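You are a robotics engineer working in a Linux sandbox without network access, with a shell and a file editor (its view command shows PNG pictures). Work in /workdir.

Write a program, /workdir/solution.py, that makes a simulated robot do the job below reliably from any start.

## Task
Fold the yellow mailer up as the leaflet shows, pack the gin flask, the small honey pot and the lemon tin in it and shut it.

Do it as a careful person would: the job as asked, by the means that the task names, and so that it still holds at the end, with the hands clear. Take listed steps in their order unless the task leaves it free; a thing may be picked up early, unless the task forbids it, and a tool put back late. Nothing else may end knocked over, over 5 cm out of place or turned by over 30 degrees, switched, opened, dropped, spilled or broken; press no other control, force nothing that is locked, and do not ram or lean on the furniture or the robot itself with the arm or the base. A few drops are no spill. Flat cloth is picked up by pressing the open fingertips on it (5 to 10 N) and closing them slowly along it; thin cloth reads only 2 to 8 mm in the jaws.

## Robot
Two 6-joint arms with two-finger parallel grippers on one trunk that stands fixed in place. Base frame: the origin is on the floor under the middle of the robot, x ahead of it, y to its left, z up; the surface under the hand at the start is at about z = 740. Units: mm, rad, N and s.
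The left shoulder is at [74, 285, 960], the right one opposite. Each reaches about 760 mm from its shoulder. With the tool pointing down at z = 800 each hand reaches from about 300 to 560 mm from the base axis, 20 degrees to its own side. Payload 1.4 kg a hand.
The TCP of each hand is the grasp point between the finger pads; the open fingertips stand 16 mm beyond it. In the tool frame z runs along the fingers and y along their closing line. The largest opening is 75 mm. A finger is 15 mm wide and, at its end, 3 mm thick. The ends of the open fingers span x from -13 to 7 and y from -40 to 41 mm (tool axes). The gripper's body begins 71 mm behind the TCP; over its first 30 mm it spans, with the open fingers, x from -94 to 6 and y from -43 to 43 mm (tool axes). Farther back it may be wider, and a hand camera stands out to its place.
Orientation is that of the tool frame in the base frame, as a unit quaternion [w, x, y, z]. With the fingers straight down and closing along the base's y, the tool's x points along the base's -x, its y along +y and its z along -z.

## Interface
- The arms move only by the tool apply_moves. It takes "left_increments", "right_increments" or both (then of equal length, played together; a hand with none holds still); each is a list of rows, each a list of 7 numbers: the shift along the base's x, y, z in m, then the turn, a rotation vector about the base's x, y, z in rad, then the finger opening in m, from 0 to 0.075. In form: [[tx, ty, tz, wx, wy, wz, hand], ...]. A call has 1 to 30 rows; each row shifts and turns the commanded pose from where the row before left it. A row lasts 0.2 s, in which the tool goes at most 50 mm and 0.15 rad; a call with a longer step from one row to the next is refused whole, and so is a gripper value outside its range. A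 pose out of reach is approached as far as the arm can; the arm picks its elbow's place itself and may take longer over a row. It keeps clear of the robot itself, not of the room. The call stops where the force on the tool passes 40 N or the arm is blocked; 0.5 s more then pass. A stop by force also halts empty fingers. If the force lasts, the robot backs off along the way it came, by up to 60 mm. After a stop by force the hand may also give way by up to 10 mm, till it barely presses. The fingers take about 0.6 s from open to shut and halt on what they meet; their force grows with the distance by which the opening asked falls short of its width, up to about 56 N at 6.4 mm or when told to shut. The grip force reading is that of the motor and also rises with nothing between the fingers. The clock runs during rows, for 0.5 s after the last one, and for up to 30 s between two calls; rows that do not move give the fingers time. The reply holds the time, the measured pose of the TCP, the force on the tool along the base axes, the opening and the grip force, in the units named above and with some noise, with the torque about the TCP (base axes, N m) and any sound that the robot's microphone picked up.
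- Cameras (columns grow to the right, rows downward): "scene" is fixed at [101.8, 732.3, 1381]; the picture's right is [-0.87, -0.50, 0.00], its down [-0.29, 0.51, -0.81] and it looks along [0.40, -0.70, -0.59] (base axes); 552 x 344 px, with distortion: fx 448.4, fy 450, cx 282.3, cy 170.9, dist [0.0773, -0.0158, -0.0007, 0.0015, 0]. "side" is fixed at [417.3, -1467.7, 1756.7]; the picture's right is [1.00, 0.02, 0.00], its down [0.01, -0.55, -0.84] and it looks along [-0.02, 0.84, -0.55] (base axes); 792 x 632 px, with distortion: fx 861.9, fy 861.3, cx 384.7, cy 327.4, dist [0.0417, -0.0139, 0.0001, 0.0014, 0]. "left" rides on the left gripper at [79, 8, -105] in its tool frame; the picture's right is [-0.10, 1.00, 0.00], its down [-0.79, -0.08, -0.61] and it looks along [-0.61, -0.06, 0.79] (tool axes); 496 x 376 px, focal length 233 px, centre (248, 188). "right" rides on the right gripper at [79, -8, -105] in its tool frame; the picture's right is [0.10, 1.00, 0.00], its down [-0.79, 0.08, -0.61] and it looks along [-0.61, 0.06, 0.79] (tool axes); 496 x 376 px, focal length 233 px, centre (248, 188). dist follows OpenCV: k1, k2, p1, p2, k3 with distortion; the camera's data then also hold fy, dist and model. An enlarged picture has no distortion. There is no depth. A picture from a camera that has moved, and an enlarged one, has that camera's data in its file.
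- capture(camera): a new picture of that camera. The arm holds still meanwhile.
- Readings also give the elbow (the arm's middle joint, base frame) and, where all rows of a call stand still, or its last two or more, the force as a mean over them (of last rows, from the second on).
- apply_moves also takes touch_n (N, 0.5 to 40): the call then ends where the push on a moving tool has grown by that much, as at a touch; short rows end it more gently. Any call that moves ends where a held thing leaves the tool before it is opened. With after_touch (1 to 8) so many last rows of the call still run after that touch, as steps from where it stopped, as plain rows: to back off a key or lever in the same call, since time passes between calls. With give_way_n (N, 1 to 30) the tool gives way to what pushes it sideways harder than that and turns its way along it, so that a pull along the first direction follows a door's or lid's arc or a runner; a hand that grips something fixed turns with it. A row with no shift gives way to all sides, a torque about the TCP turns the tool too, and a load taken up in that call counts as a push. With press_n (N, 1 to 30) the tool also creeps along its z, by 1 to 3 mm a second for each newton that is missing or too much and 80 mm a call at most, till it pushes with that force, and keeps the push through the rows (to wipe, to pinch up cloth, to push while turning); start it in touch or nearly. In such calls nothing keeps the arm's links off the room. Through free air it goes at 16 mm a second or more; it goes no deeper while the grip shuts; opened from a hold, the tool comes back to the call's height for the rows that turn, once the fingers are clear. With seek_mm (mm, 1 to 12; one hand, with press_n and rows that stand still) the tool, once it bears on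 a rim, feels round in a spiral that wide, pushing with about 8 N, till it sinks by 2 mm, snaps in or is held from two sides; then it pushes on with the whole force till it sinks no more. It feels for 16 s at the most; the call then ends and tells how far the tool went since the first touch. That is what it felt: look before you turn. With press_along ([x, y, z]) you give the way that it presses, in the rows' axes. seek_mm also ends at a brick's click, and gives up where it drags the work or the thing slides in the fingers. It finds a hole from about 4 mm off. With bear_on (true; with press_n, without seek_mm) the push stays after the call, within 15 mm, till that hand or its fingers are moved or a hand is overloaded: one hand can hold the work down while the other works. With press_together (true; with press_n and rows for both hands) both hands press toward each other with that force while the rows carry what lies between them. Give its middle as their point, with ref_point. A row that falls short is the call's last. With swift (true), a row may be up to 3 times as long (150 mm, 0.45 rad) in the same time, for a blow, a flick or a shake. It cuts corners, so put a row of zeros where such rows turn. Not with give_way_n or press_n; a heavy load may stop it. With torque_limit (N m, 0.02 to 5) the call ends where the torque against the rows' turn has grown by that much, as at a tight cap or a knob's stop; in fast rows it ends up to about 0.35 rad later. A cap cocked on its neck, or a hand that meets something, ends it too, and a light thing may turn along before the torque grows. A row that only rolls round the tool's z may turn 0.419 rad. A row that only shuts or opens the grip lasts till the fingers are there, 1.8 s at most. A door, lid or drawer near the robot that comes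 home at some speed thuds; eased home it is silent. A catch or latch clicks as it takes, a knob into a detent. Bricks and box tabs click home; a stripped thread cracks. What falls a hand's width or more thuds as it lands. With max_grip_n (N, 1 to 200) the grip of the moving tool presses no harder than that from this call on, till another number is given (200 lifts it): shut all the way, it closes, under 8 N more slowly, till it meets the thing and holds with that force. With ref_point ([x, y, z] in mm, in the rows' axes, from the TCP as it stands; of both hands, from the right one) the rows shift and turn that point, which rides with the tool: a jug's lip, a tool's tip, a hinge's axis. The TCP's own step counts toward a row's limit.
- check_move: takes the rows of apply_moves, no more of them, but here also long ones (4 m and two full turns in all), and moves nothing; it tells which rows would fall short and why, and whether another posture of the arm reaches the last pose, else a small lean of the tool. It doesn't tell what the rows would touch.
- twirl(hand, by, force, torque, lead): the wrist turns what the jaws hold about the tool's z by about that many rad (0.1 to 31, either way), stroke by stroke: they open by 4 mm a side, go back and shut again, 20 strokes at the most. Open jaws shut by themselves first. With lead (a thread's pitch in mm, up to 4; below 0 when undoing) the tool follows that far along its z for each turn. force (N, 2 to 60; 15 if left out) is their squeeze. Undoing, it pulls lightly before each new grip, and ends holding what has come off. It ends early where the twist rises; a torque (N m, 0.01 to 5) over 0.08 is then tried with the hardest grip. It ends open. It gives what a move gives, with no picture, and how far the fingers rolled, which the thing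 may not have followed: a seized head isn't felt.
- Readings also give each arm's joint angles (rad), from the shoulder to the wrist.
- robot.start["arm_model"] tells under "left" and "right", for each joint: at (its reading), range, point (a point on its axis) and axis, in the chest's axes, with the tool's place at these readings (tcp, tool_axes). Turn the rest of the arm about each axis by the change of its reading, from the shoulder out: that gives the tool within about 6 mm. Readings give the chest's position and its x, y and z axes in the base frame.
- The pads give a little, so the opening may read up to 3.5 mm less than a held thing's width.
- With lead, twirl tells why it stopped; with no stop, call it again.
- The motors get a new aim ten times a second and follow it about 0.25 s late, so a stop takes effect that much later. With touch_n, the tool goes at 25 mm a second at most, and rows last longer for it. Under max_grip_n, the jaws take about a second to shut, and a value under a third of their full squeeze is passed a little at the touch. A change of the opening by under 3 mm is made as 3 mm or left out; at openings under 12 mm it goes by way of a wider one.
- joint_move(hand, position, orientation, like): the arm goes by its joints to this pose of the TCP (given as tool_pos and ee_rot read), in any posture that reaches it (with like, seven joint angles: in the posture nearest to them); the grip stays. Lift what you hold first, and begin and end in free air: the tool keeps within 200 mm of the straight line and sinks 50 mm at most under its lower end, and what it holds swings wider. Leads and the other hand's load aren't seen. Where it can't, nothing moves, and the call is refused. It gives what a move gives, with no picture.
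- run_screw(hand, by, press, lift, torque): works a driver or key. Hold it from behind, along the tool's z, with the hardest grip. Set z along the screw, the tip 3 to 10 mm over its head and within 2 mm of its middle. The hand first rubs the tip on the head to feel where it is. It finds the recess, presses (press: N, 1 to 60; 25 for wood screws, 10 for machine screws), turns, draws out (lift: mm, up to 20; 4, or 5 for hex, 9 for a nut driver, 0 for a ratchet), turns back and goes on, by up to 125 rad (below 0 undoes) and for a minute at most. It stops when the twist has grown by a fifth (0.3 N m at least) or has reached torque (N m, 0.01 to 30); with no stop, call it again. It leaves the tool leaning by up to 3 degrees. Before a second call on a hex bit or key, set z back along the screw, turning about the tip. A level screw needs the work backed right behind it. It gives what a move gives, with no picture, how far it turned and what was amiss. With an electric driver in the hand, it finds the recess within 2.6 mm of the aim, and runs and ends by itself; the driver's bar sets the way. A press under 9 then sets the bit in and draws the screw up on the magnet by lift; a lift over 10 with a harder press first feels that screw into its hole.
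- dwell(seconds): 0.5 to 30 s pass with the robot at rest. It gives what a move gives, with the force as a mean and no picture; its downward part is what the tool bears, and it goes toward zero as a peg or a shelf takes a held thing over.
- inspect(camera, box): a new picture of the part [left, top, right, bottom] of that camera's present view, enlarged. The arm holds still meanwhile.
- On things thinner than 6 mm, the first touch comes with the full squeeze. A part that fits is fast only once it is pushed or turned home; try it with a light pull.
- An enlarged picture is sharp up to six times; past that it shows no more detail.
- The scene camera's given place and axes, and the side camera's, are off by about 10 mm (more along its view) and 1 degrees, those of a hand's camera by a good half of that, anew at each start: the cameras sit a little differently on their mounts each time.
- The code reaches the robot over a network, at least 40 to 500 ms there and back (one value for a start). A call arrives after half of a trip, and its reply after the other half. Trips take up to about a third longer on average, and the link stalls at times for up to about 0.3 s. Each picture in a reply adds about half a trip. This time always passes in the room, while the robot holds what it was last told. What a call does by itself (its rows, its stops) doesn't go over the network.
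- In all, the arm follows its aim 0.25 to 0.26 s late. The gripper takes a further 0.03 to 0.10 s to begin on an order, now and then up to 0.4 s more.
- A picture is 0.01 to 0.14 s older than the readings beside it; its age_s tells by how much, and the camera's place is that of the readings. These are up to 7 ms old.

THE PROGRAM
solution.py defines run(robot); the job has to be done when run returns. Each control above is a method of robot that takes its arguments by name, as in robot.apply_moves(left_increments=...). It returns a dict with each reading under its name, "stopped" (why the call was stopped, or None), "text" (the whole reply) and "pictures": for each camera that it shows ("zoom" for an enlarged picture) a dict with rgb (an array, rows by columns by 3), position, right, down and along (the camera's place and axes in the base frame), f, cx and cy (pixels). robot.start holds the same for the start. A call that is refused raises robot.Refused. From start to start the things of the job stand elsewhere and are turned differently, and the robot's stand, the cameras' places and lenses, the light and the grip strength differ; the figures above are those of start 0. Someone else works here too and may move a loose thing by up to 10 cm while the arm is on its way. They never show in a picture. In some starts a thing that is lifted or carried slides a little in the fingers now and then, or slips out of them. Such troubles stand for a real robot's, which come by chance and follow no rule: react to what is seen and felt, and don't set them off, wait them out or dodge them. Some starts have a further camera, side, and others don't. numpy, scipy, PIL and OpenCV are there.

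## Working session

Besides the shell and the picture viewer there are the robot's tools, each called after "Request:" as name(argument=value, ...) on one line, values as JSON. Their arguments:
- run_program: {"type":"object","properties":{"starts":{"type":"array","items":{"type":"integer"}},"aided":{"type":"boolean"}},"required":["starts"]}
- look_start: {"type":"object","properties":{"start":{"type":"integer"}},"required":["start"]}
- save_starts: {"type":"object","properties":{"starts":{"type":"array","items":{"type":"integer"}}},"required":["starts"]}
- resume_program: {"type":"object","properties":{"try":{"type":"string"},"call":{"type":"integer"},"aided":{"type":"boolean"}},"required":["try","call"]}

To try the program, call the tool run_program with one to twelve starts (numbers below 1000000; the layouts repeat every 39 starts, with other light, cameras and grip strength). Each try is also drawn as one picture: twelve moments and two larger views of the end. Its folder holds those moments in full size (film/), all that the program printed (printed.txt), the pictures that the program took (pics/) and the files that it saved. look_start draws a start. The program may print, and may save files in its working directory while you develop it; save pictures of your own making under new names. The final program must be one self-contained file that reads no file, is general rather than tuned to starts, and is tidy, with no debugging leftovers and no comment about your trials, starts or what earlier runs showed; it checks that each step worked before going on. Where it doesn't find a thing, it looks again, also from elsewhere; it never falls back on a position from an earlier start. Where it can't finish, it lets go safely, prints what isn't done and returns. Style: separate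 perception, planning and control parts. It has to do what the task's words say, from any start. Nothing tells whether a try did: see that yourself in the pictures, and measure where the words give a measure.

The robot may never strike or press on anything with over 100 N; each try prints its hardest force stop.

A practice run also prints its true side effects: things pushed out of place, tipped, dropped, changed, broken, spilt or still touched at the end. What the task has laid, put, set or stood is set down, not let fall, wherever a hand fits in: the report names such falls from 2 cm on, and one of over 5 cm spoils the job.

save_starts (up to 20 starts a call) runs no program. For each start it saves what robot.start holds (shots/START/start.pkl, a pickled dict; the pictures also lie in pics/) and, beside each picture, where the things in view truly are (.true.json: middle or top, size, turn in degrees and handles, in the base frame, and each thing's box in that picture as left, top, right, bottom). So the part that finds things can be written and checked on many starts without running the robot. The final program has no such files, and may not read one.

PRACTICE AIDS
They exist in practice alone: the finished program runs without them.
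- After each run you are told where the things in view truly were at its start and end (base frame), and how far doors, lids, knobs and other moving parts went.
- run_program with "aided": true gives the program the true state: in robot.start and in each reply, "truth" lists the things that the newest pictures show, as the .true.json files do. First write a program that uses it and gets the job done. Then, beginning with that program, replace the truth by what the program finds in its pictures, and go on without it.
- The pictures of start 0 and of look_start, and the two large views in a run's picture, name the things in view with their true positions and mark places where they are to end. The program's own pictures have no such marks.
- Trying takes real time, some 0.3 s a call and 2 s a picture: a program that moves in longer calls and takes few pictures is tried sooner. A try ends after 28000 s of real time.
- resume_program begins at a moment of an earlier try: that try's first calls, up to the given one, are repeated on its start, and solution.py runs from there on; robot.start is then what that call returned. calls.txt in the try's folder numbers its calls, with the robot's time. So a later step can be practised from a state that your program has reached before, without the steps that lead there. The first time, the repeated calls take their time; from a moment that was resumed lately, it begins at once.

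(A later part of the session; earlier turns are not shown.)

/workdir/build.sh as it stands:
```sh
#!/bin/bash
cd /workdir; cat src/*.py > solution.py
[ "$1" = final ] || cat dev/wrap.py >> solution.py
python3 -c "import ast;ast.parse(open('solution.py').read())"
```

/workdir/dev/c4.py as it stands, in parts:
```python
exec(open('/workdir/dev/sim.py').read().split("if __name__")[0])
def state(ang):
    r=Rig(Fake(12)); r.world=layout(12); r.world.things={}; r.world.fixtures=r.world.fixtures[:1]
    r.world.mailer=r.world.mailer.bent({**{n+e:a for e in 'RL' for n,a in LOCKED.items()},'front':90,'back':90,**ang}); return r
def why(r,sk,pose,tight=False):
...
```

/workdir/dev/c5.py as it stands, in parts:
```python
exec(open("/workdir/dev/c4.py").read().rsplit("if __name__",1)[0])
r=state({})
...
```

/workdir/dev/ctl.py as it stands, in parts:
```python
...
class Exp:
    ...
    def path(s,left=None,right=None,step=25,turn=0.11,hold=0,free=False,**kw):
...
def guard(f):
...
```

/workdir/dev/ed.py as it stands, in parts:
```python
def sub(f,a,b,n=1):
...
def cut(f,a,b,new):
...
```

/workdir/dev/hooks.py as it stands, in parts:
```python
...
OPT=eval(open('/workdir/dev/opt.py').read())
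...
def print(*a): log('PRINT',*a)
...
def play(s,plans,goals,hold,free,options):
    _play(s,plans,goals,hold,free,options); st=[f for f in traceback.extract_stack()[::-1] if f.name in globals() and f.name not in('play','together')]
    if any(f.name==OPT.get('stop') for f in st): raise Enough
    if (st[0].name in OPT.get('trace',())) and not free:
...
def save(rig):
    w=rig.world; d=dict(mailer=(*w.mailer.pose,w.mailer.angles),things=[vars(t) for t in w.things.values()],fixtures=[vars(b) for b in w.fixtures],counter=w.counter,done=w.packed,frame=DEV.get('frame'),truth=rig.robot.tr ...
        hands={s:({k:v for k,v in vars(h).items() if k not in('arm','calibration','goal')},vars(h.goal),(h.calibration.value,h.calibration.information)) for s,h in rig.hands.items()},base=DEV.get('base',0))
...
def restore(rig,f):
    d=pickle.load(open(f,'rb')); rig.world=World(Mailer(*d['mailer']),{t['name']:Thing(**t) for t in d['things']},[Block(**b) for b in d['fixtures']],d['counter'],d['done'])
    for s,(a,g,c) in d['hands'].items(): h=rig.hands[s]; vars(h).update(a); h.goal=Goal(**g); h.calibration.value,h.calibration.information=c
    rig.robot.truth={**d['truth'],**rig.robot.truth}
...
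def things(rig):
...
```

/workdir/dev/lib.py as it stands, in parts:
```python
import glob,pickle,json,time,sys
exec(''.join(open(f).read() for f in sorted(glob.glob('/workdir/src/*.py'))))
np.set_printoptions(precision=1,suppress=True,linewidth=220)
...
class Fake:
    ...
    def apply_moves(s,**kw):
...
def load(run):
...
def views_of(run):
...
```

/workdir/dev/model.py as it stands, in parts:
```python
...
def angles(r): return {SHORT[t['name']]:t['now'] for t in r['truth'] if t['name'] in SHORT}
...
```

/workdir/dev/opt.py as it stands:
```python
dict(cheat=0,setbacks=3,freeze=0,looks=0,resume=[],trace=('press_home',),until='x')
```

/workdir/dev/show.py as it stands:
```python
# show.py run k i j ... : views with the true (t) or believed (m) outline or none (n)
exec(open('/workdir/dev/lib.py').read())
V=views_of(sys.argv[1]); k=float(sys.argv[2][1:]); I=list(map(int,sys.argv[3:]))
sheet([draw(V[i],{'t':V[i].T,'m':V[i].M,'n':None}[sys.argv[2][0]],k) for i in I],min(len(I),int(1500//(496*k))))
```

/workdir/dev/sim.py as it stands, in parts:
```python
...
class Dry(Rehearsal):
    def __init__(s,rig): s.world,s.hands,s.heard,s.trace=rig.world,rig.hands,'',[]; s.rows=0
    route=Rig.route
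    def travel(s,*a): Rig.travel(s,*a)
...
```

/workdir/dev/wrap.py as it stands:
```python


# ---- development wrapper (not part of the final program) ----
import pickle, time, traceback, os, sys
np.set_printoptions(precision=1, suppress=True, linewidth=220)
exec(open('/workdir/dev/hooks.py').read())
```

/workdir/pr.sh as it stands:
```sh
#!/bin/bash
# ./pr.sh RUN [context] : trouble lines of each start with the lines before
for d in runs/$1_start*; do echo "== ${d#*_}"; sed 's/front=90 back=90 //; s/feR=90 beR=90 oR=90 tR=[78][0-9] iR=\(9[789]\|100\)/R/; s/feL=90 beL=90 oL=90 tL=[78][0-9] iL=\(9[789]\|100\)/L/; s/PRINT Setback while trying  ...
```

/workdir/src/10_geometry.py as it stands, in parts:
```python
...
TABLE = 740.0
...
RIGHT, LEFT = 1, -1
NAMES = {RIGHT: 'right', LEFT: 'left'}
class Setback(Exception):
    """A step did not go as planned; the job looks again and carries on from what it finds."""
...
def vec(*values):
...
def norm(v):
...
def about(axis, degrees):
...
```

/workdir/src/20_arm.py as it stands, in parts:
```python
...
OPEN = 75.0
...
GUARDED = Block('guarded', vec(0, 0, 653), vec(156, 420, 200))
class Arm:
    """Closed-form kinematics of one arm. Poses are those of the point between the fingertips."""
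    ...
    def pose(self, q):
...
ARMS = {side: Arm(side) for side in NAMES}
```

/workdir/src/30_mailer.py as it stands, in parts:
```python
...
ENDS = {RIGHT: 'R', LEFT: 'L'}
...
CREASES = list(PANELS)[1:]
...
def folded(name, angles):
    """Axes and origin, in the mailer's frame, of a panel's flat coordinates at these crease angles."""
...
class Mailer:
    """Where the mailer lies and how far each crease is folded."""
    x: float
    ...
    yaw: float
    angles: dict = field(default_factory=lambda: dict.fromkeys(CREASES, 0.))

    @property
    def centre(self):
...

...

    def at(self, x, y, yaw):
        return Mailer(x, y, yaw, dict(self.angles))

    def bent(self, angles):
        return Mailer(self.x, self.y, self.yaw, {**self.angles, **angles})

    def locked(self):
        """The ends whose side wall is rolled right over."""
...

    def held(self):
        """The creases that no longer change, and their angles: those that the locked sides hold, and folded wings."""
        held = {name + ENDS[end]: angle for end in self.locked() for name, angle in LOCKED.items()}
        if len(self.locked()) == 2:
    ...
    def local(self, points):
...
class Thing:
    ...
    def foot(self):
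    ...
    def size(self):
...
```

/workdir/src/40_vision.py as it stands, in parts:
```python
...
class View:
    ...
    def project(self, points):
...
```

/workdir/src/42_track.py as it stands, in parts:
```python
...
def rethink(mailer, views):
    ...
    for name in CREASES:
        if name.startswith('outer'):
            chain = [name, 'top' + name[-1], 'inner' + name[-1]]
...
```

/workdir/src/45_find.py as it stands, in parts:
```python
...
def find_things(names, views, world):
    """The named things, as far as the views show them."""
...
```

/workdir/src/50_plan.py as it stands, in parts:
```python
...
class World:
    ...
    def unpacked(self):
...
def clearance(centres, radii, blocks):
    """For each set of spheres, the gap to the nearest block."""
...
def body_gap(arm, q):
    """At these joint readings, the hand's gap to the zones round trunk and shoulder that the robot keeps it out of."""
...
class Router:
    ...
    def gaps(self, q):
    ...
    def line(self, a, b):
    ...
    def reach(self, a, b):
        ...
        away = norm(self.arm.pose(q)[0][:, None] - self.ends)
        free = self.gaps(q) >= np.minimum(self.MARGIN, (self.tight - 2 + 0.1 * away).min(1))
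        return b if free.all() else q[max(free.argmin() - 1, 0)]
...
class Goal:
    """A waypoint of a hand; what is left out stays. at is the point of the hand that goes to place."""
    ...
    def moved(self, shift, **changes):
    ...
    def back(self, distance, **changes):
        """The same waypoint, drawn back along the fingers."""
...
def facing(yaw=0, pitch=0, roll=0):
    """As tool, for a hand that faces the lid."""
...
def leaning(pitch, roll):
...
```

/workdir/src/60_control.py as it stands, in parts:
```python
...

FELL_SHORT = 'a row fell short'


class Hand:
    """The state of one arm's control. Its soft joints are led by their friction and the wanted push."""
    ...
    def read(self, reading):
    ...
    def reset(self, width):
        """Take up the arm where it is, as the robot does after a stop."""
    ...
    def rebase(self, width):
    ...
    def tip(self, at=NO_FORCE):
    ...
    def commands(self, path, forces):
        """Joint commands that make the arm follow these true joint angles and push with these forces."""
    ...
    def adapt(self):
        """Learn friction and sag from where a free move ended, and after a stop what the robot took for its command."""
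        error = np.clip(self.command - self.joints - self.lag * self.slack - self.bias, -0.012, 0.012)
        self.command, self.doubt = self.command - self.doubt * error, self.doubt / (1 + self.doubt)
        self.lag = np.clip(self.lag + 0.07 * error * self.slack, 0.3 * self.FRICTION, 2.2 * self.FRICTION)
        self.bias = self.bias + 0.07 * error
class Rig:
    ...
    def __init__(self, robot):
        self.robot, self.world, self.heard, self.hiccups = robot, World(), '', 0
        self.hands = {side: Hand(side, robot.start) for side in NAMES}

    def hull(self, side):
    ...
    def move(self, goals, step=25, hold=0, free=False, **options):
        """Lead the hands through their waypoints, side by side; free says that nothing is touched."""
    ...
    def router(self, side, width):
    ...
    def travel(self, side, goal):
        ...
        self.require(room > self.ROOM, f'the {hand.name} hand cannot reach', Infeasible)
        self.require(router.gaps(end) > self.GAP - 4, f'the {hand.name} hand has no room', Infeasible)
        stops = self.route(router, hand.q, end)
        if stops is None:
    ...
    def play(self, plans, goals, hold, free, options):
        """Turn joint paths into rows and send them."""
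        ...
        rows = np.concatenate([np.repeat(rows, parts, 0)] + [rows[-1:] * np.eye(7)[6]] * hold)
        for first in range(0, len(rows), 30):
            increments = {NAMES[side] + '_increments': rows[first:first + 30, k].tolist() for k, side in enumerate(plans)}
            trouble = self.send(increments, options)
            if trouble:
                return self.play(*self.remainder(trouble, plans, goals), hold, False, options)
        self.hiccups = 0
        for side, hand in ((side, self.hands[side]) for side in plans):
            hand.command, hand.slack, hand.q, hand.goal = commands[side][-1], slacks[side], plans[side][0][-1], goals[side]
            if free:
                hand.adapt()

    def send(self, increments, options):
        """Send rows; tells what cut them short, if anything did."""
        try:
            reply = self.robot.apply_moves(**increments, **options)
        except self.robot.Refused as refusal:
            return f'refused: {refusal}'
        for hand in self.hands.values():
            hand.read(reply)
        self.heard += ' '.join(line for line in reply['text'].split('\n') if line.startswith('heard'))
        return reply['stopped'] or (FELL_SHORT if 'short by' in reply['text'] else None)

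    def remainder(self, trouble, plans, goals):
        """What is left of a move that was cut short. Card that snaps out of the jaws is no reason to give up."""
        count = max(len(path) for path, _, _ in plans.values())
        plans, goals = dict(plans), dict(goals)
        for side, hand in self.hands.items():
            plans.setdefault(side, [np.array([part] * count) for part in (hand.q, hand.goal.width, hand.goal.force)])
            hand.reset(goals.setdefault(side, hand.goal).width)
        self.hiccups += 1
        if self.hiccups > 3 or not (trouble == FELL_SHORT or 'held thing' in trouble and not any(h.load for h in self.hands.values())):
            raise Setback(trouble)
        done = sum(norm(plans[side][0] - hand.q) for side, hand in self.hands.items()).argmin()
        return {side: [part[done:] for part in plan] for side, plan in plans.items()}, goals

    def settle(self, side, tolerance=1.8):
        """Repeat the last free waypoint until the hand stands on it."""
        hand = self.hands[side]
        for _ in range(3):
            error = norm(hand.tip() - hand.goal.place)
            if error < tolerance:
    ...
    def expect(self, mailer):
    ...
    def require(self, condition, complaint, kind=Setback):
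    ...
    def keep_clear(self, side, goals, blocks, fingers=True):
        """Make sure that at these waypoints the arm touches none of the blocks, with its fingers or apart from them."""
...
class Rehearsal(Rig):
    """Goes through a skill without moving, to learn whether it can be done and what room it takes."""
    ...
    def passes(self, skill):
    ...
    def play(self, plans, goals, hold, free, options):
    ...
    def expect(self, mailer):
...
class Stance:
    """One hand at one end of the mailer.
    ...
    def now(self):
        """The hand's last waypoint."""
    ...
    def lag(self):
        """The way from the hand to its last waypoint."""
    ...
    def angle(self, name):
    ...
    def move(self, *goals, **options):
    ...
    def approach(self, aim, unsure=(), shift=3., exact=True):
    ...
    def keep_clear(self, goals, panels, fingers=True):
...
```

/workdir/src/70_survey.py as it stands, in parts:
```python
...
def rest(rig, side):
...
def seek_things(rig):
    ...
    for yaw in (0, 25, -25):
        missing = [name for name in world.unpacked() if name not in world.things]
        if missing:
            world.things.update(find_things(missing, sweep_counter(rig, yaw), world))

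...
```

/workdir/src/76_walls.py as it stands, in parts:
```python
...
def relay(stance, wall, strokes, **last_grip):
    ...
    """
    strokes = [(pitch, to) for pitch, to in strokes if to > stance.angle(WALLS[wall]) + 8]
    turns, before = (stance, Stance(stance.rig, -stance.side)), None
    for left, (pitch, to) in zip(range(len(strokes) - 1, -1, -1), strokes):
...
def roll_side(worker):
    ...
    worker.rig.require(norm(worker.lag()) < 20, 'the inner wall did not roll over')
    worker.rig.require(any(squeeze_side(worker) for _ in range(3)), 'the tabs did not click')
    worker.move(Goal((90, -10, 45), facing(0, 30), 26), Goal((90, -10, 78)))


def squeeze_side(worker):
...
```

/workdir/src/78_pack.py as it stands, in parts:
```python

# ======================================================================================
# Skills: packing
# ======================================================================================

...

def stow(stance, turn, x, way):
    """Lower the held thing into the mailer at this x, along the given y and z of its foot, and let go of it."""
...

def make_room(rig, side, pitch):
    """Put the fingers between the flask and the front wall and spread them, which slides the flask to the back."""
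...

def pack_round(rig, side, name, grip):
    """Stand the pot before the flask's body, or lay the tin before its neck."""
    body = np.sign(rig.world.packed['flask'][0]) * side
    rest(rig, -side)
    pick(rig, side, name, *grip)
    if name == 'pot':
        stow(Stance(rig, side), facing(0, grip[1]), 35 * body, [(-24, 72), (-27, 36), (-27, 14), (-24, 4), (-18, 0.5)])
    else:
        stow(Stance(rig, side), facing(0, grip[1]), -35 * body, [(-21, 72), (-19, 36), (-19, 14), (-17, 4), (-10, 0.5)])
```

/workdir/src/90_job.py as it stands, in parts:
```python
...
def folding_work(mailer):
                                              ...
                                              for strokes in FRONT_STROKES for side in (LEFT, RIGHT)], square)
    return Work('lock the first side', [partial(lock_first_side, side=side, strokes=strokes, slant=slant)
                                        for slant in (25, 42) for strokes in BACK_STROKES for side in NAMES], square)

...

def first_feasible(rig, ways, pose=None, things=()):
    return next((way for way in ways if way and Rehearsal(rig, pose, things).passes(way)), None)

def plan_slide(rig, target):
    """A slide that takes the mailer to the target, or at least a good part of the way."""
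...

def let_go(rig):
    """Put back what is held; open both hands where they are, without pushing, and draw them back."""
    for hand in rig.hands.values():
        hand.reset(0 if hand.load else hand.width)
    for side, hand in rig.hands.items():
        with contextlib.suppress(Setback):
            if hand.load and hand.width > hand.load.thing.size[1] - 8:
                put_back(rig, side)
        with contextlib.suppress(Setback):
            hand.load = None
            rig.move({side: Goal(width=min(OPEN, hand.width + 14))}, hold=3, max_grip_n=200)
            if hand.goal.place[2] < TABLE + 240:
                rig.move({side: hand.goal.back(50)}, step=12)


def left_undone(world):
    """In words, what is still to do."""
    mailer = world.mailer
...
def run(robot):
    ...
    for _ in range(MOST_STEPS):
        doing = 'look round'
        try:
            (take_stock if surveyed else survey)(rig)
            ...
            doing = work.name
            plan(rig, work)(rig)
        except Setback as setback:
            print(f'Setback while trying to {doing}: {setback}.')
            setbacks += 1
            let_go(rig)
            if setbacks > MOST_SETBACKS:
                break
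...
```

```bash
cd /workdir && cat > dev/c6.py <<'EOF'
exec(open('/workdir/dev/lib.py').read())
for run,lo,hi in ('120_start29',380,384),('120_start7',417,424):
  V=views_of(run)
  for k,v in enumerate(V):
    if lo<=v.d['n']<=hi:
        print(run,k,v.d['n'],v.d['who'][:40],'tip',v.M.local(v.tip),'q',np.round(v.q*57.3), 'T',v.T.pose,'M',v.M.pose)
EOF
python3 dev/c6.py; python3 dev/show.py 120_start29 m1.2 82 83
```

```text
120_start29 82 383 pinch_side:2161<slide_by_side:2193 tip [-79.5 -69.   44. ] q [ 65.  43.  90.  32. 130.  70.] T [ 383.6  -11.5 -100.7] M [ 382.5  -12.8 -100.3]
120_start7 91 419 pinch_side:2161<lock_second_side:2179 tip [ 99.1 -63.4  45. ] q [ 46.  16. 141.  -8. 117.  39.] T [409.8   1.  -89.2] M [406.    1.2 270.1]
```

View /workdir/v/a.png

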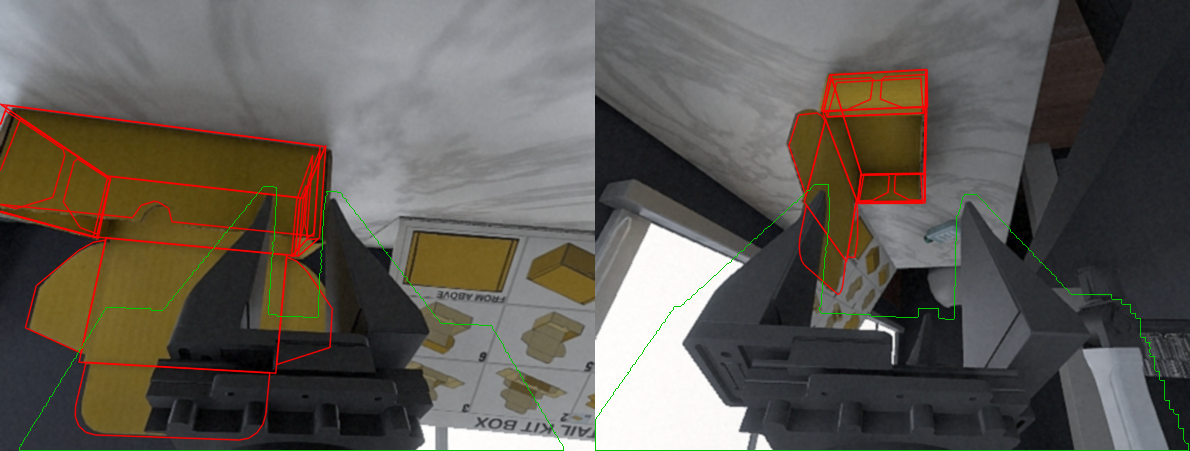

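```bash
cd /workdir && grep -n "guard" src/20_arm.py; cat > dev/c6.py <<'EOF'
exec(open('/workdir/dev/lib.py').read())
for f in sorted(glob.glob('/workdir/runs/1[012]*/data.pkl')):
    d=pickle.load(open(f,'rb'))
    for m in d['moves']:
        if isinstance(m[0],str) and "robot's body" in m[0] and len(m)==5:
            l=[l for l in m[0].split('\n') if 'short by' in l][0]; side=RIGHT if l.startswith('right') else LEFT; arm=ARMS[side]
            q=np.array(m[2 if side==RIGHT else 1])[Arm.JOINTS]; p,t=arm.pose(q); c=p+arm.guard[:,:3]@t.T
            g=[float(clearance(c[k:k+1],arm.guard[k:k+1,3],[GUARDED]))-5 for k in range(len(c))]; k=int(np.argmin(g))
            print(f[14:25],l[-82:-40],l[-30:],'gap %.1f'%body_gap(arm,q),k,c[k].round(),'col %.0f'%((norm(c[:,:2]-arm.foot[:2])-arm.guard[:,3]).min()-88))
EOF
python3 dev/c6.py | tail -22; python3 dev/show.py 120_start37 n1.2 107 108 109
```

```text
31:GUARDED = Block('guarded', vec(0, 0, 653), vec(156, 420, 200))
49:        self.guard = np.vstack([GUARD, (85, -8 * side, -139, 25)])
120_start3/  row 8 (row 8: the arm would meet the robo short by 5.0 mm and 0.052 rad) gap -3.3 10 [175.  -8. 872.] col 175
120_start3/  row 2 (row 2: the arm would meet the robo short by 7.0 mm and 0.035 rad) gap -2.8 10 [177.  -6. 870.] col 175
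120_start3/  row 2 (row 2: the arm would meet the robo short by 6.0 mm and 0.017 rad) gap -3.5 10 [176.  -5. 870.] col 175
120_start3/  row 1 (row 1: the arm would meet the robo short by 7.0 mm and 0.017 rad) gap -3.7 10 [176.  -5. 870.] col 175
120_start3/  row 8 (row 8: the arm would meet the robo short by 4.0 mm and 0.052 rad) gap -2.1 10 [173. -12. 875.] col 173
120_start3/  row 2 (row 2: the arm would meet the robo short by 5.0 mm and 0.052 rad) gap -2.4 10 [175. -10. 874.] col 174
120_start3/  row 2 (row 2: the arm would meet the robo short by 8.0 mm and 0.052 rad) gap -4.5 10 [173.  -8. 872.] col 174
120_start3/  row 2 (row 2: the arm would meet the robo short by 5.0 mm and 0.035 rad) gap -3.7 10 [176.  -5. 871.] col 175
120_start3/  row 8 (row 8: the arm would meet the robo short by 4.0 mm and 0.052 rad) gap -1.7 10 [174. -12. 875.] col 174
120_start3/  row 2 (row 2: the arm would meet the robo short by 4.0 mm and 0.017 rad) gap -1.7 10 [175. -11. 874.] col 173
120_start3/  row 2 (row 2: the arm would meet the robo short by 5.0 mm and 0.052 rad) gap -5.0 10 [174.  -8. 870.] col 173
120_start3/  row 2 (row 2: the arm would meet the robo short by 6.0 mm and 0.035 rad) gap -3.6 10 [176.  -5. 870.] col 176
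120_start37 n: row 6 (row 6: the arm would meet the ro ; short by 3.0 mm and 0.0 rad) gap -3.9 10 [161. -90. 879.] col 120
```

View /workdir/v/a.png

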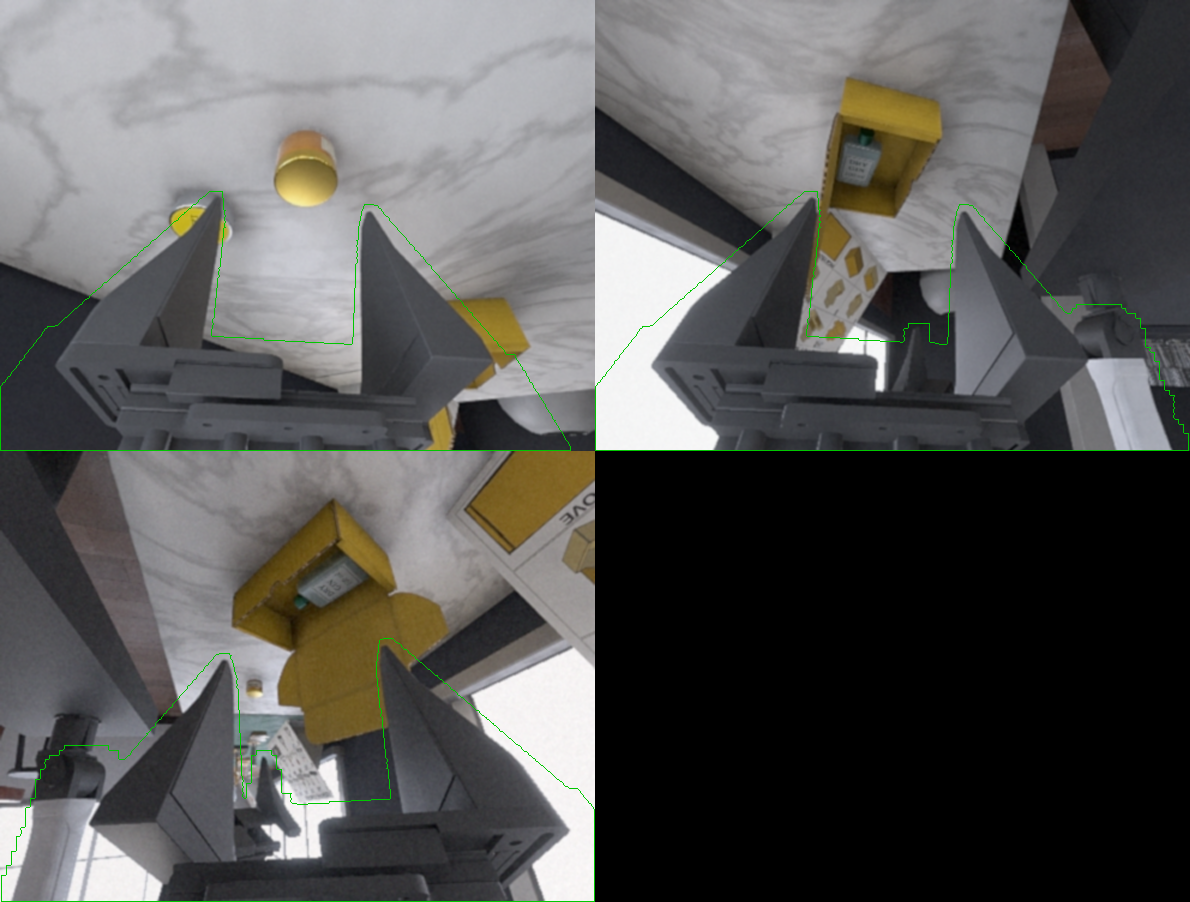

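```bash
cd /workdir && sed -n '/^class Colours/,/^def find_counter/p' src/45_find.py; grep -h SURVEY runs/120_*/log.txt | cut -c1-220; grep -n "^def \|^class " src/45_find.py
```

```text
class Colours:
    """The blue and the yellow patches of a view that belong neither to the mailer nor to the leaflet."""

    def __init__(self, view, world):
        self.view = view
        known = cv2.dilate(view.silhouette(world.mailer.outlines()) | view.cover(world.fixtures), np.ones((5, 5), 'u1'))
        ground = view.lift(np.dstack(np.meshgrid(*map(np.arange, view.light.shape[::-1]))), TABLE + 10)
        counter = world.on_counter(ground, -12) * view.seen
        self.open = counter * (1 - known)
        warmth = view.tint / (view.rgb.max(2) + 12)
        plain = warmth[(self.open > 0) & (view.light > 60)]
        warmth = warmth - (np.median(plain) if len(plain) > 500 else 0)
        cool = np.clip((-warmth - 0.09) * 25, -1, 1)
        blue = cv2.morphologyEx(((cool > 0) * counter).astype('u1'), cv2.MORPH_CLOSE, np.ones((3, 3), 'u1'))
        for contour in cv2.findContours(blue, cv2.RETR_EXTERNAL, cv2.CHAIN_APPROX_SIMPLE)[0]:
            cv2.drawContours(blue, [contour], 0, 1, -1)
        cool = np.maximum(cool, 2 * cv2.erode(blue, np.ones((3, 3), 'u1')).astype('f4') - 1)
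        self.maps = {True: cool * counter, False: np.clip((warmth - 0.16) * 12, -1, 1) * self.open}

    def candidates(self, name):
        """A thing at each patch of its colour that is large enough."""
        view, size = self.view, SIZES[name]
        _, labels, stats, middles = cv2.connectedComponentsWithStats((self.maps[name == 'flask'] > 0.3).astype('u1'))
        for label in np.flatnonzero(stats[1:, cv2.CC_STAT_AREA] > 40) + 1:
            place = view.lift(middles[label], TABLE + 0.8 * size[2])
            if 0.2 < stats[label, cv2.CC_STAT_AREA] * (view.depth(place) / view.focal) ** 2 / size[0] / size[1] < 3:
                spread = view.lift(np.argwhere(labels == label)[:, ::-1], TABLE + size[2])[:, :2]
                yaw = bearing(*np.linalg.eigh(np.cov(spread.T))[1][:, 1])
                for turn in (0, 180)[:1 + (name == 'flask')]:
                    yield Thing(name, place[0], place[1], yaw + turn)

    def misses(self, thing):
        """Whether the view shows the thing's place clearly, and it is not there."""
        pixels = self.view.project(np.vstack(coloured_parts(thing)))
        return self.view.depth(thing.foot) > 60 and sample(self.open, pixels).mean() > 0.9 and self.match(thing)[0] < 0.1

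    def match(self, thing):
        """How much of the thing's outline holds its colour, from -1 to 1; and that in mm2."""
        parts = [self.view.project(part) for part in coloured_parts(thing)]
        depth = self.view.depth(thing.foot)
        low = np.floor(np.vstack(parts).min(0)).astype(int) - 1
        size = np.ceil(np.vstack(parts).max(0)).astype(int) + 2 - low
        if depth < 60 or size.max() > 400:
            return np.zeros(2)
        mask = np.zeros(size[::-1] * 3, 'u1')
        for part in parts:
            fill(mask, cv2.convexHull(((part - low) * 3 + 1).astype('f4'))[:, 0])
        mask = cv2.resize(mask.astype('f4'), tuple(size), interpolation=cv2.INTER_AREA)
        patch = cv2.warpAffine(self.maps[thing.name == 'flask'], np.c_[np.eye(2), -low], tuple(size), flags=cv2.INTER_NEAREST)
        return (mask * patch).sum() * vec(1 / max(mask.sum(), 1), (depth / self.view.focal) ** 2)


def polish(thing, colours):
    """Shift a thing until it matches the colours best."""
    def score(candidate):
        return sum(colour.match(candidate)[0] for colour in colours)

    best = score(thing)
    for step in (5, 2.5, 1, 0.4):
        for _ in range(6):
            moves = [replace(thing, **{key: getattr(thing, key) + sign * step})
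                     for key in POSE[:2 + (thing.name == 'flask')] for sign in (1, -1)]
            values = [score(move) for move in moves]
            if max(values) <= best:
                break
            best, thing = max(values), moves[int(np.argmax(values))]
    return thing


def find_things(names, views, world):
    """The named things, as far as the views show them."""
    colours = [Colours(view, world) for view in views]
    options = []
    for name in names:
        distinct = []
        for thing in (thing for colour in colours for thing in colour.candidates(name)):
            if all(norm(thing.foot - other.foot) > 20 or name == 'flask' and abs(wrap(thing.yaw - other.yaw)) > 40
                   for other in distinct):
                distinct.append(thing)
        distinct = sorted(distinct, key=lambda thing: -sum(max(colour.match(thing)[0], 0) for colour in colours))[:4]
        rated = [(0, None)]
        for thing in distinct:
            seeing = [colour for colour in colours if colour.match(thing)[0] > 0.05]
            thing = polish(thing, seeing)
            matches = np.array([colour.match(thing) for colour in colours])
            if matches[:, 0].max() > 0.4:
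                rated.append((np.maximum(matches[:, 1], 0.2 * matches[:, 1]).sum(), thing))
        options.append(rated)
    apart = [choice for choice in itertools.product(*options)
             if all(a is None or b is None or norm(a.foot - b.foot) > 32 for (_, a), (_, b) in itertools.combinations(choice, 2))]
    best = max(apart, key=lambda choice: sum(score for score, _ in choice))
    return {thing.name: thing for _, thing in best if thing}

49 SURVEY [391.6 -18.5 -76.2] [ 191.  734. -549.  594.] [array([489.8, 176.9])] flask:[338. 314.]e2 pot:[ 461. -339.]e3 tin:[ 385. -277.]e2
48 SURVEY [309.5 -51.2 -85.5] [ 194.  739. -600.  546.] [array([423. , 126.4])] flask:[342. 311.]e1 pot:[ 254. -374.]e2 tin:[ 389. -416.]e3
44 SURVEY [392.6 -66.8 -94.2] [ 191.  731. -603.  543.] [array([523.8, 122.8])] flask:[326. 347.]e2 pot:[ 371. -361.]e2 tin:[ 476. -368.]e2
44 SURVEY [514.9 -81.1 146.5] [ 245.  788. -606.  546.] [array([581.8, 125.2])] flask:[466. 213.]e2 pot:[ 621. -292.]e2 tin:[ 506. -383.]e1
6:def find_counter(views):
31:def find_leaflet(mailer, views):
46:def coloured_parts(thing):
57:class Colours:
109:def polish(thing, colours):
126:def find_things(names, views, world):
```

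```bash
cd /workdir && sed -n 46,56p src/45_find.py; grep -h "STOCK.*flask" runs/120_*/log.txt | sed 's/.*|//;s/.*wL=[-0-9]* //' | uniq; sed -n 505,516p runs/120_start29/calls.txt | tr '\n' ';'; cat > dev/c6.py <<'EOF'
exec(open('/workdir/dev/lib.py').read())
V=views_of('120_start3')
v=[v for v in V if 'spot' in v.d['who'] or 'pick' in v.d['who']]
for x in v: print(V.index(x),x.d['n'],x.d['who'][:40])
x=[x for x in v if 'flask' in x.d['who']][-1]; t=x.d['tt']['flask']; print(t)
g=np.dstack(np.meshgrid(np.arange(-65,65,.2),np.arange(40,-40,-.2))); P=np.dstack([g@about(Z,t[3])[:2,:2].T+t[:2],np.full(g.shape[:2],TABLE+14.)])
px=x.project(P).astype('f4'); im=cv2.remap(cv2.imdecode(x.d['pic']['rgb'],1),px[...,0],px[...,1],cv2.INTER_LINEAR)
for k in range(-60,61,10): cv2.line(im,(int((k+65)*5),0),(int((k+65)*5),400 if k==0 else 15),(255,0,0))
for k in range(-30,31,10): cv2.line(im,(0,int((40-k)*5)),(650 if k==0 else 15,int((40-k)*5)),(255,0,0))
cv2.imwrite('/workdir/v/a.png',im[...,::-1])
EOF
python3 dev/c6.py
```

```text
def coloured_parts(thing):
    """Corners of the convex parts of a thing that stand out from the counter by their colour."""
    if thing.name == 'flask':
        body = [(x, y, z) for x, half in ((-54, 23), (-50, 27), (31, 27), (36, 21)) for y in (-half, half) for z in (3, 21)]
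        parts = [body, [(x, y, z) for x in (36, 54) for y in (-9, 9) for z in (4, 19)]]
    else:
        radius, heights = (20.5, (2, 33)) if thing.name == 'pot' else (23.5, (19,))
        parts = [[(radius * cos(a), radius * sin(a), z) for a in range(0, 360, 20) for z in heights]]
    return [thing.foot + np.array(part) @ about(Z, thing.yaw).T for part in parts]


flask[-18.  -2.  12.]y1
flask[-17.  22.  12.]y-1
flask[-17.  24.  12.]y-1 pot[-35. -23.  18.]
flask[-21.  -3.  12.]y1
flask[-21.  23.  12.]y0
flask[-20.  22.  12.]y1
flask[-20.  25.  12.]y0 pot[-36. -22.  18.]
flask[-22.  25.  12.]y-0 pot[-35. -23.  18.] tin[ 36. -16.  10.]
flask[-20.  -1.  12.]y1
flask[-18.  22.  12.]y-2
505 1163.7 s apply_moves;506 1164.6 s apply_moves;507 1165.5 s apply_moves;508 1167.1 s apply_moves;509 1168.3 s apply_moves;510 1170.1 s apply_moves;511 1176.9 s apply_moves;512 1183.5 s apply_moves;513 1186.0 s apply_moves;514 1186.8 s apply_moves;515 1187.6 s apply_moves;516 1188.4 s apply_moves;92 388 pick:1903<pack_flask:2227
107 449 pick:1903<park:1931
(np.float64(324.6716661691204), np.float64(348.86943392729876), np.float64(751.0), np.float64(11.120532922573602), 0)
```

View /workdir/v/a.png

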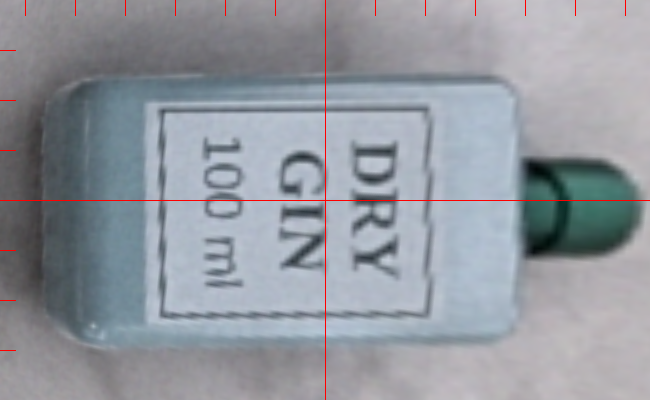

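```bash
cd /workdir
cat > /tmp/e.py <<'EOF'
exec(open('/workdir/dev/ed.py').read())
sub('60_control.py','''FELL_SHORT = 'a row fell short'


''','')
sub('60_control.py','''# ======================================================================================

class Hand''','''# ======================================================================================

class Hand''')
cut('60_control.py','        for first in range(0, len(rows), 30):','    def settle','''        for first in range(0, len(rows), 30):
            stop = self.send({side: rows[first:first + 30, k].tolist() for k, side in enumerate(plans)}, options)
            if stop:
                return self.play(*self.remainder(stop, plans, goals, free), hold, False, options)
        self.hiccups = 0
        for side, hand in ((side, self.hands[side]) for side in plans):
            hand.command, hand.slack, hand.q, hand.goal = commands[side][-1], slacks[side], plans[side][0][-1], goals[side]
            if free:
                hand.adapt()

    def send(self, rows, options):
        """Send rows; tells what stopped them, if anything did."""
        try:
            reply = self.robot.apply_moves(**{NAMES[side] + '_increments': part for side, part in rows.items()}, **options)
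        except self.robot.Refused as refusal:
            raise Setback(f'a move was refused ({refusal})') from refusal
        for hand in self.hands.values():
            hand.read(reply)
            if f'{hand.name} hand out of reach' in reply['text']:
                hand.doubt = 0.9
        self.heard += ' '.join(line for line in reply['text'].split('\\n') if line.startswith('heard'))
        return reply['stopped']

    def remainder(self, stop, plans, goals, free):
        """What is left of a move that was stopped.

        It goes on where card only snapped out of the jaws, and more gently where a wanted push came out too hard.
        """
        snapped = 'held thing' in stop and not any(hand.load for hand in self.hands.values())
        pressed = 'force' in stop and not free and any(norm(goals.get(side, hand.goal).force) > 4 for side, hand in self.hands.items())
        count, share = max(len(path) for path, _, _ in plans.values()), 0.7 if pressed else 1
        plans, goals = dict(plans), dict(goals)
        for side, hand in self.hands.items():
            q, goal = hand.q, goals.get(side, hand.goal)
            hand.reset(goal.width)
            if side not in plans:
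                q, goal = (hand.q, replace(hand.goal, force=goal.force)) if pressed else (q, goal)
                plans[side] = [np.array([part] * count) for part in (q, goal.width, goal.force)]
            goals[side] = replace(goal, force=share * goal.force)
        self.hiccups += 1
        if self.hiccups > 3 - pressed or not (snapped or pressed):
            raise Setback(stop.split(' (the readings')[0])
        done = sum(norm(plans[side][0] - hand.q) for side, hand in self.hands.items()).argmin()
        return {side: (path[done:], widths[done:], share * forces[done:]) for side, (path, widths, forces) in plans.items()}, goals

''')
sub('60_control.py','''        error = np.clip(self.command - self.joints - self.lag * self.slack - self.bias, -0.012, 0.012)
        self.command, self.doubt = self.command - self.doubt * error, self.doubt / (1 + self.doubt)
''','''        error = np.clip(self.command - self.joints - self.lag * self.slack - self.bias, -0.06, 0.06)
        self.command, self.doubt = self.command - self.doubt * error, self.doubt / (1 + self.doubt)
        error = np.clip(error, -0.012, 0.012)
''')
sub('60_control.py','''        self.require(router.gaps(end) > self.GAP - 4, f'the {hand.name} hand has no room', Infeasible)
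''','''        self.require(router.gaps(end) > self.GAP - 4 and body_gap(hand.arm, end - router.offsets) > self.SPARE,
                     f'the {hand.name} hand has no room', Infeasible)
''')
sub('50_plan.py','self.tight - 2 + 0.1 * away','self.tight - 2 + 0.2 * away')
cut('90_job.py','def let_go','def left_undone','''def let_go(rig):
    """Put back what is held; open both hands where they are, without pushing, and draw them back."""
    for side, hand in rig.hands.items():
        with contextlib.suppress(Setback):
            hand.rebase(hand.goal.width)
            rig.move({side: Goal()})
            if hand.load and hand.width > hand.load.thing.size[1] - 8:
                put_back(rig, side)
    for side, hand in rig.hands.items():
        with contextlib.suppress(Setback):
            hand.load = None
            rig.move({side: Goal(width=min(OPEN, hand.width + 14))}, hold=3, max_grip_n=200)
            if hand.goal.place[2] < TABLE + 240:
                rig.move({side: hand.goal.back(50)}, step=12)


''')
sub('70_survey.py','''        missing = [name for name in world.unpacked() if name not in world.things]
        if missing:
            world.things.update(find_things(missing, sweep_counter(rig, yaw), world))''','''        if any(name not in world.things for name in world.unpacked()):
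            world.things = find_things(world.unpacked(), sweep_counter(rig, yaw), world)''')
# explicit record of the clicked sides
cut('30_mailer.py','    def at(self','    def held','''    def at(self, x, y, yaw):
        return replace(self, x=x, y=y, yaw=yaw, angles=dict(self.angles))

    def bent(self, angles):
        return replace(self, angles={**self.angles, **angles})

''')
sub('30_mailer.py','''    """Where the mailer lies and how far each crease is folded."""''','''    """Where the mailer lies, how far each crease is folded, and at which ends the side wall has clicked home."""''')
sub('30_mailer.py','''dict.fromkeys(CREASES, 0.))
''','''dict.fromkeys(CREASES, 0.))
    locked: tuple = ()
''')
import re,glob
for f in glob.glob('/workdir/src/*.py')+['/workdir/dev/hooks.py']:
    s=open(f).read(); open(f,'w').write(s.replace('.locked()','.locked'))
sub('76_walls.py','''    worker.rig.require(any(squeeze_side(worker) for _ in range(3)), 'the tabs did not click')
''','''    worker.rig.require(any(squeeze_side(worker) for _ in range(3)), 'the tabs did not click')
    mailer = worker.rig.world.mailer
    worker.rig.expect(replace(mailer, locked=(*mailer.locked, worker.end)))
''')
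sub('76_walls.py','''    strokes = [(pitch, to) for pitch, to in strokes if to > stance.angle(WALLS[wall]) + 8]
''','''    strokes = [(pitch, to) for pitch, to in strokes[:-1] if to > stance.angle(WALLS[wall]) + 8] + strokes[-1:]
''')
sub('42_track.py',"        if name.startswith('outer'):","        if name.startswith('outer') and name not in mailer.held():")
sub('90_job.py','''    return Work('lock the first side', [partial(lock_first_side, side=side, strokes=strokes, slant=slant)
                                        for slant in (25, 42) for strokes in BACK_STROKES for side in NAMES], square)''','''    begun = [end for end, mark in ENDS.items() if angles['outer' + mark] > 25]
    return Work('lock the first side', [partial(lock_first_side, side=side, strokes=strokes, slant=slant)
                                        for slant in (25, 42) for strokes in BACK_STROKES for side in begun or NAMES], square)''')
cut('78_pack.py','def stow','def make_room','''def stow(stance, turn, way):
    """Lower the held thing into the mailer, its foot along these points, and let go of it."""
    hand, name = stance.hand, stance.hand.load.thing.name
    goals = [Goal(point, turn, 0, at=hand.load.foot) for point in way]
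    stance.approach(lambda: goals[0])
    stance.keep_clear(goals, ('lid', 'tuck', 'wing'), fingers=False)
    stance.keep_clear(goals, ('inner', 'top'))
    for goal in goals[1:]:
        stance.move(goal, step=8)
        if stance.lag()[2] < -7:
            stance.move(goals[0], step=10)
            raise Setback(f'the {name} does not get down to the floor of the mailer')
    width, hand.load = hand.load.thing.size[1] + 10, None
    stance.rig.world.packed[name] = vec(way[-1][0] * stance.end, way[-1][1])
    stance.move(Goal(goals[-1].place - stance.lag() * (0.7, 0.7, 0), at=goals[-1].at))
    stance.move(Goal(width=width), hold=3)
    stance.move(stance.now.moved((-0.1 * way[-1][0], -5, 72)), step=15)


def pack_flask(rig, side, grip):
    """Lay the flask along the middle of the floor, with room beside its cap."""
    rest(rig, -side)
    pick(rig, side, 'flask', *grip)
    x = 18 if grip[0] == 0 else -18
    stow(Stance(rig, side), facing(90, grip[1], -4), [(x, -7, 72), (x, -3, 30), (x, -2, 12), (x, -2, 1)])


''')
cut('78_pack.py','def pack_round',None,'''def pack_round(rig, side, name, grip):
    """Stand the pot close before the flask's body, or lay the tin in the nook by its cap: the tuck flap needs room at the front."""
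    body = np.sign(rig.world.packed['flask'][0]) * side
    rest(rig, -side)
    pick(rig, side, name, *grip)
    if name == 'pot':
        roll, way = 0, [(35, -24, 72), (35, -27, 36), (35, -27, 14), (35, -24, 4), (35, -18, 0.5)]
    else:
        roll, way = 9 * body, [(-42, -22, 72), (-43, -21, 38), (-44, -21, 16), (-45, -19, 7), (-47, -10, 4)]
    stow(Stance(rig, side), leaning(grip[1], roll), [(x * body, y, z) for x, y, z in way])
''')
cut('90_job.py','def first_feasible','def plan_slide','''def signature(way):
    return way.func, *(value for value in way.keywords.values() if isinstance(value, (int, str)))


def first_feasible(rig, ways, pose=None, things=()):
    """The first way that passes its rehearsal; ways that have failed again and again come last."""
    ways = sorted(filter(None, ways), key=lambda way: rig.failures[signature(way)] // 2)
    return next((way for way in ways if Rehearsal(rig, pose, things).passes(way)), None)


''')
sub('90_job.py','''        doing = 'look round'
''','''        doing, skill = 'look round', None
''')
sub('90_job.py','''            plan(rig, work)(rig)
''','''            skill = plan(rig, work)
            skill(rig)
''')
sub('90_job.py','''            setbacks += 1
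''','''            setbacks += 1
            rig.failures.update([signature(skill)] if skill else [])
''')
sub('60_control.py','''        self.hands = {side: Hand(side, robot.start) for side in NAMES}
''','''        self.hands, self.failures = {side: Hand(side, robot.start) for side in NAMES}, collections.Counter()
''')
EOF
python3 /tmp/e.py; head -30 src/10_geometry.py | grep -n import; grep -n "Mailer(" src/*.py dev/hooks.py dev/truth.py | cut -c1-140
```

```text
6:import contextlib
7:import copy
8:import itertools
9:from dataclasses import dataclass, field, replace
10:from functools import partial
12:import cv2
13:import numpy as np
14:from scipy.spatial.transform import Rotation
src/70_survey.py:48:        world.mailer, _ = search_mailer(Mailer(400, 0, 0), wide, (220, 260, 180))
dev/hooks.py:90:    d=pickle.load(open(f,'rb')); rig.world=World(Mailer(*d['mailer']),{t['name']:Thing(**t) for t in d['things']},[Block(**b
dev/truth.py:7:    m=T['yellow mailer']; M=Mailer(*m['centre'][:2],m['yaw']); M.angles.update({SHORT[n]:t['now'] for n,t in T.items() if n i
```

```bash
cd /workdir && sed -i 's/^import contextlib/import collections\nimport contextlib/' src/10_geometry.py && python3 - <<'EOF'
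f='/workdir/dev/hooks.py'; s=open(f).read()
s=s.replace("mailer=(*w.mailer.pose,w.mailer.angles)","mailer=(*w.mailer.pose,w.mailer.angles,w.mailer.locked)")
s=s.replace("    for s,(a,g,c) in d['hands'].items()","    if len(d['mailer'])==4: rig.world.mailer.locked=tuple(e for e,m in ENDS.items() if d['mailer'][3]['top'+m]+d['mailer'][3]['inner'+m]>160)\n    for s,(a,g,c) in d['hands'].items()")
s=s.replace("    if any(f.name==OPT.get('stop')","    DATA.setdefault('cmd',[]).extend((s.robot.n,k,free,h.command.copy(),h.joints.copy(),h.push,s.robot.last[h.name+'_wrist_torque'],h.goal.force,h.goal.place-h.tip(),st[0].name) for k,h in s.hands.items() if k in plans)\n    if any(f.name==OPT.get('stop')")
open(f,'w').write(s)
f='/workdir/dev/sim.py'; s=open(f).read()
s=s.replace("s.rows=0\n    route","s.rows=0; s.failures=rig.failures\n    route"); open(f,'w').write(s)
f='/workdir/dev/c4.py'; s=open(f).read()
s=s.replace("**ang}); return r","**ang}); r.world.mailer.locked=(1,-1); return r"); open(f,'w').write(s)
EOF
./build.sh && timeout 500 python3 dev/sim.py q 12 3 7 20 23 33 38 2>&1 | cut -c1-170; sed -n '/^def poses_near/,/^def grasp_of/p' src/50_plan.py; sed -n '50,$p' src/74_flat.py
```

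```text
12 rows 5970 cpu 6 n 24 slides 5 parks 1 [ 412.  -10. -107.] 
3 rows 6360 cpu 7 n 25 slides 7 parks 0 [ 412.  -10. -107.] 
7 rows 6342 cpu 8 n 26 slides 7 parks 1 [412. -10. 253.] 
20 rows 6179 cpu 6 n 25 slides 6 parks 1 [ 412.  -10. -107.] 
23 rows 6880 cpu 9 n 28 slides 8 parks 2 [ 412.  -35. -107.] 
33 rows 6658 cpu 9 n 27 slides 8 parks 1 [412. -10. 253.] 
38 rows 6022 cpu 5 n 24 slides 5 parks 1 [ 412.  -10. -107.] 
def poses_near(world, wanted):
    """The poses at which the mailer has room, those nearest to the wanted one first."""
    offsets = np.array(list(itertools.product(range(-60, 101, 20), range(-200, 121, 25), range(-40, 41, 10))), float)
    poses = wanted + offsets
    poses = poses[np.argsort(pose_gap(poses, wanted) + 0.5 * np.abs(offsets[:, 0]))]
    for chunk in np.array_split(poses, 16):
        yield from chunk[pose_room(world, chunk) > 14]


def slides(world, target):
    """Ways to slide the mailer to a pose without meeting a fixture, as arrays of poses; the shortest first."""
    start = world.mailer.pose
    least = min(6, pose_room(world, start[None])[0] - 1)
    middle = pose_line(start, target)
    middle = middle[len(middle) // 2]
    stops = [middle + offset for offset in itertools.product(range(-120, 81, 40), range(-160, 161, 40), (-30, 0, 30))]
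    stops += [np.r_[start[:2], target[2]], np.r_[target[:2], start[2]]]
    stops.sort(key=lambda stop: pose_gap(start, stop) + pose_gap(stop, target))
    for legs in [[target]] + [[stop, target] for stop in stops]:
        poses = np.vstack([pose_line(a, b) for a, b in zip([start] + legs, legs)])
        if pose_room(world, poses).min() >= least:
            yield poses


def grasp_of(thing, yaw, pitch):
    lift_off(holder)


def crease_flap(rig, side, pitch):
    """Bend a side flap's inner wall up, so that a finger gets under it later."""
    worker, holder = Stance(rig, side), Stance(rig, -side)
    press_base(holder, 90, 35)
    at = scoop(worker, 'top', 155, 58, 0, pitch, (2, 5, 8, 12, 16, 22, 32, 44, 56, 68, 78), 1.5)
    worker.move(Goal(force=NO_FORCE), round_crease(155, 0, 45, 80, at=at))
    worker.expect({'top': 16})
    lift_off(holder)


def pinch_ear(stance, wall, pitch, **where):
    name = WALLS[wall]

    def aim():
        return on_ear(wall, stance.angle(name), stance.angle(name + ' ear'), pitch, **where)

    stance.approach(lambda: aim().back(42))
    stance.move(aim(), step=12)
    stance.pinch(0.8, 5.5, 'an ear')
    stance.expect({name + ' ear': 90})


def drag(stance, poses):
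    """Slide the mailer, which the hand holds, through these poses."""
    rig, target = stance.rig, poses[-1]
    for _ in range(2):
        grip, goals = stance.now, []
        for pose in poses:
            rig.expect(rig.world.mailer.at(*pose))
            goals.append(stance.outward(grip))
        rig.move({stance.side: [goal.moved(1.5 * Z) for goal in goals[:-1]] + goals[-1:]}, step=14)
        stance.look(shift=8)
        if pose_gap(rig.world.mailer.pose, target) < 9:
            break
        poses = pose_line(rig.world.mailer.pose, target)


def slide_by_ear(rig, side, end, flip, wall, pitch, poses):
    stance = Stance(rig, side, end, flip)
    rest(rig, -side)
    pinch_ear(stance, wall, pitch)
    drag(stance, poses)
    stance.release(28, 50)
```

```bash
cd /workdir && echo "dict(cheat=0,setbacks=3,freeze=0,looks=0,resume=['120'],trace=('press_home','stow'),until='x')" > dev/opt.py; ./build.sh
```

```text
(no output)
```

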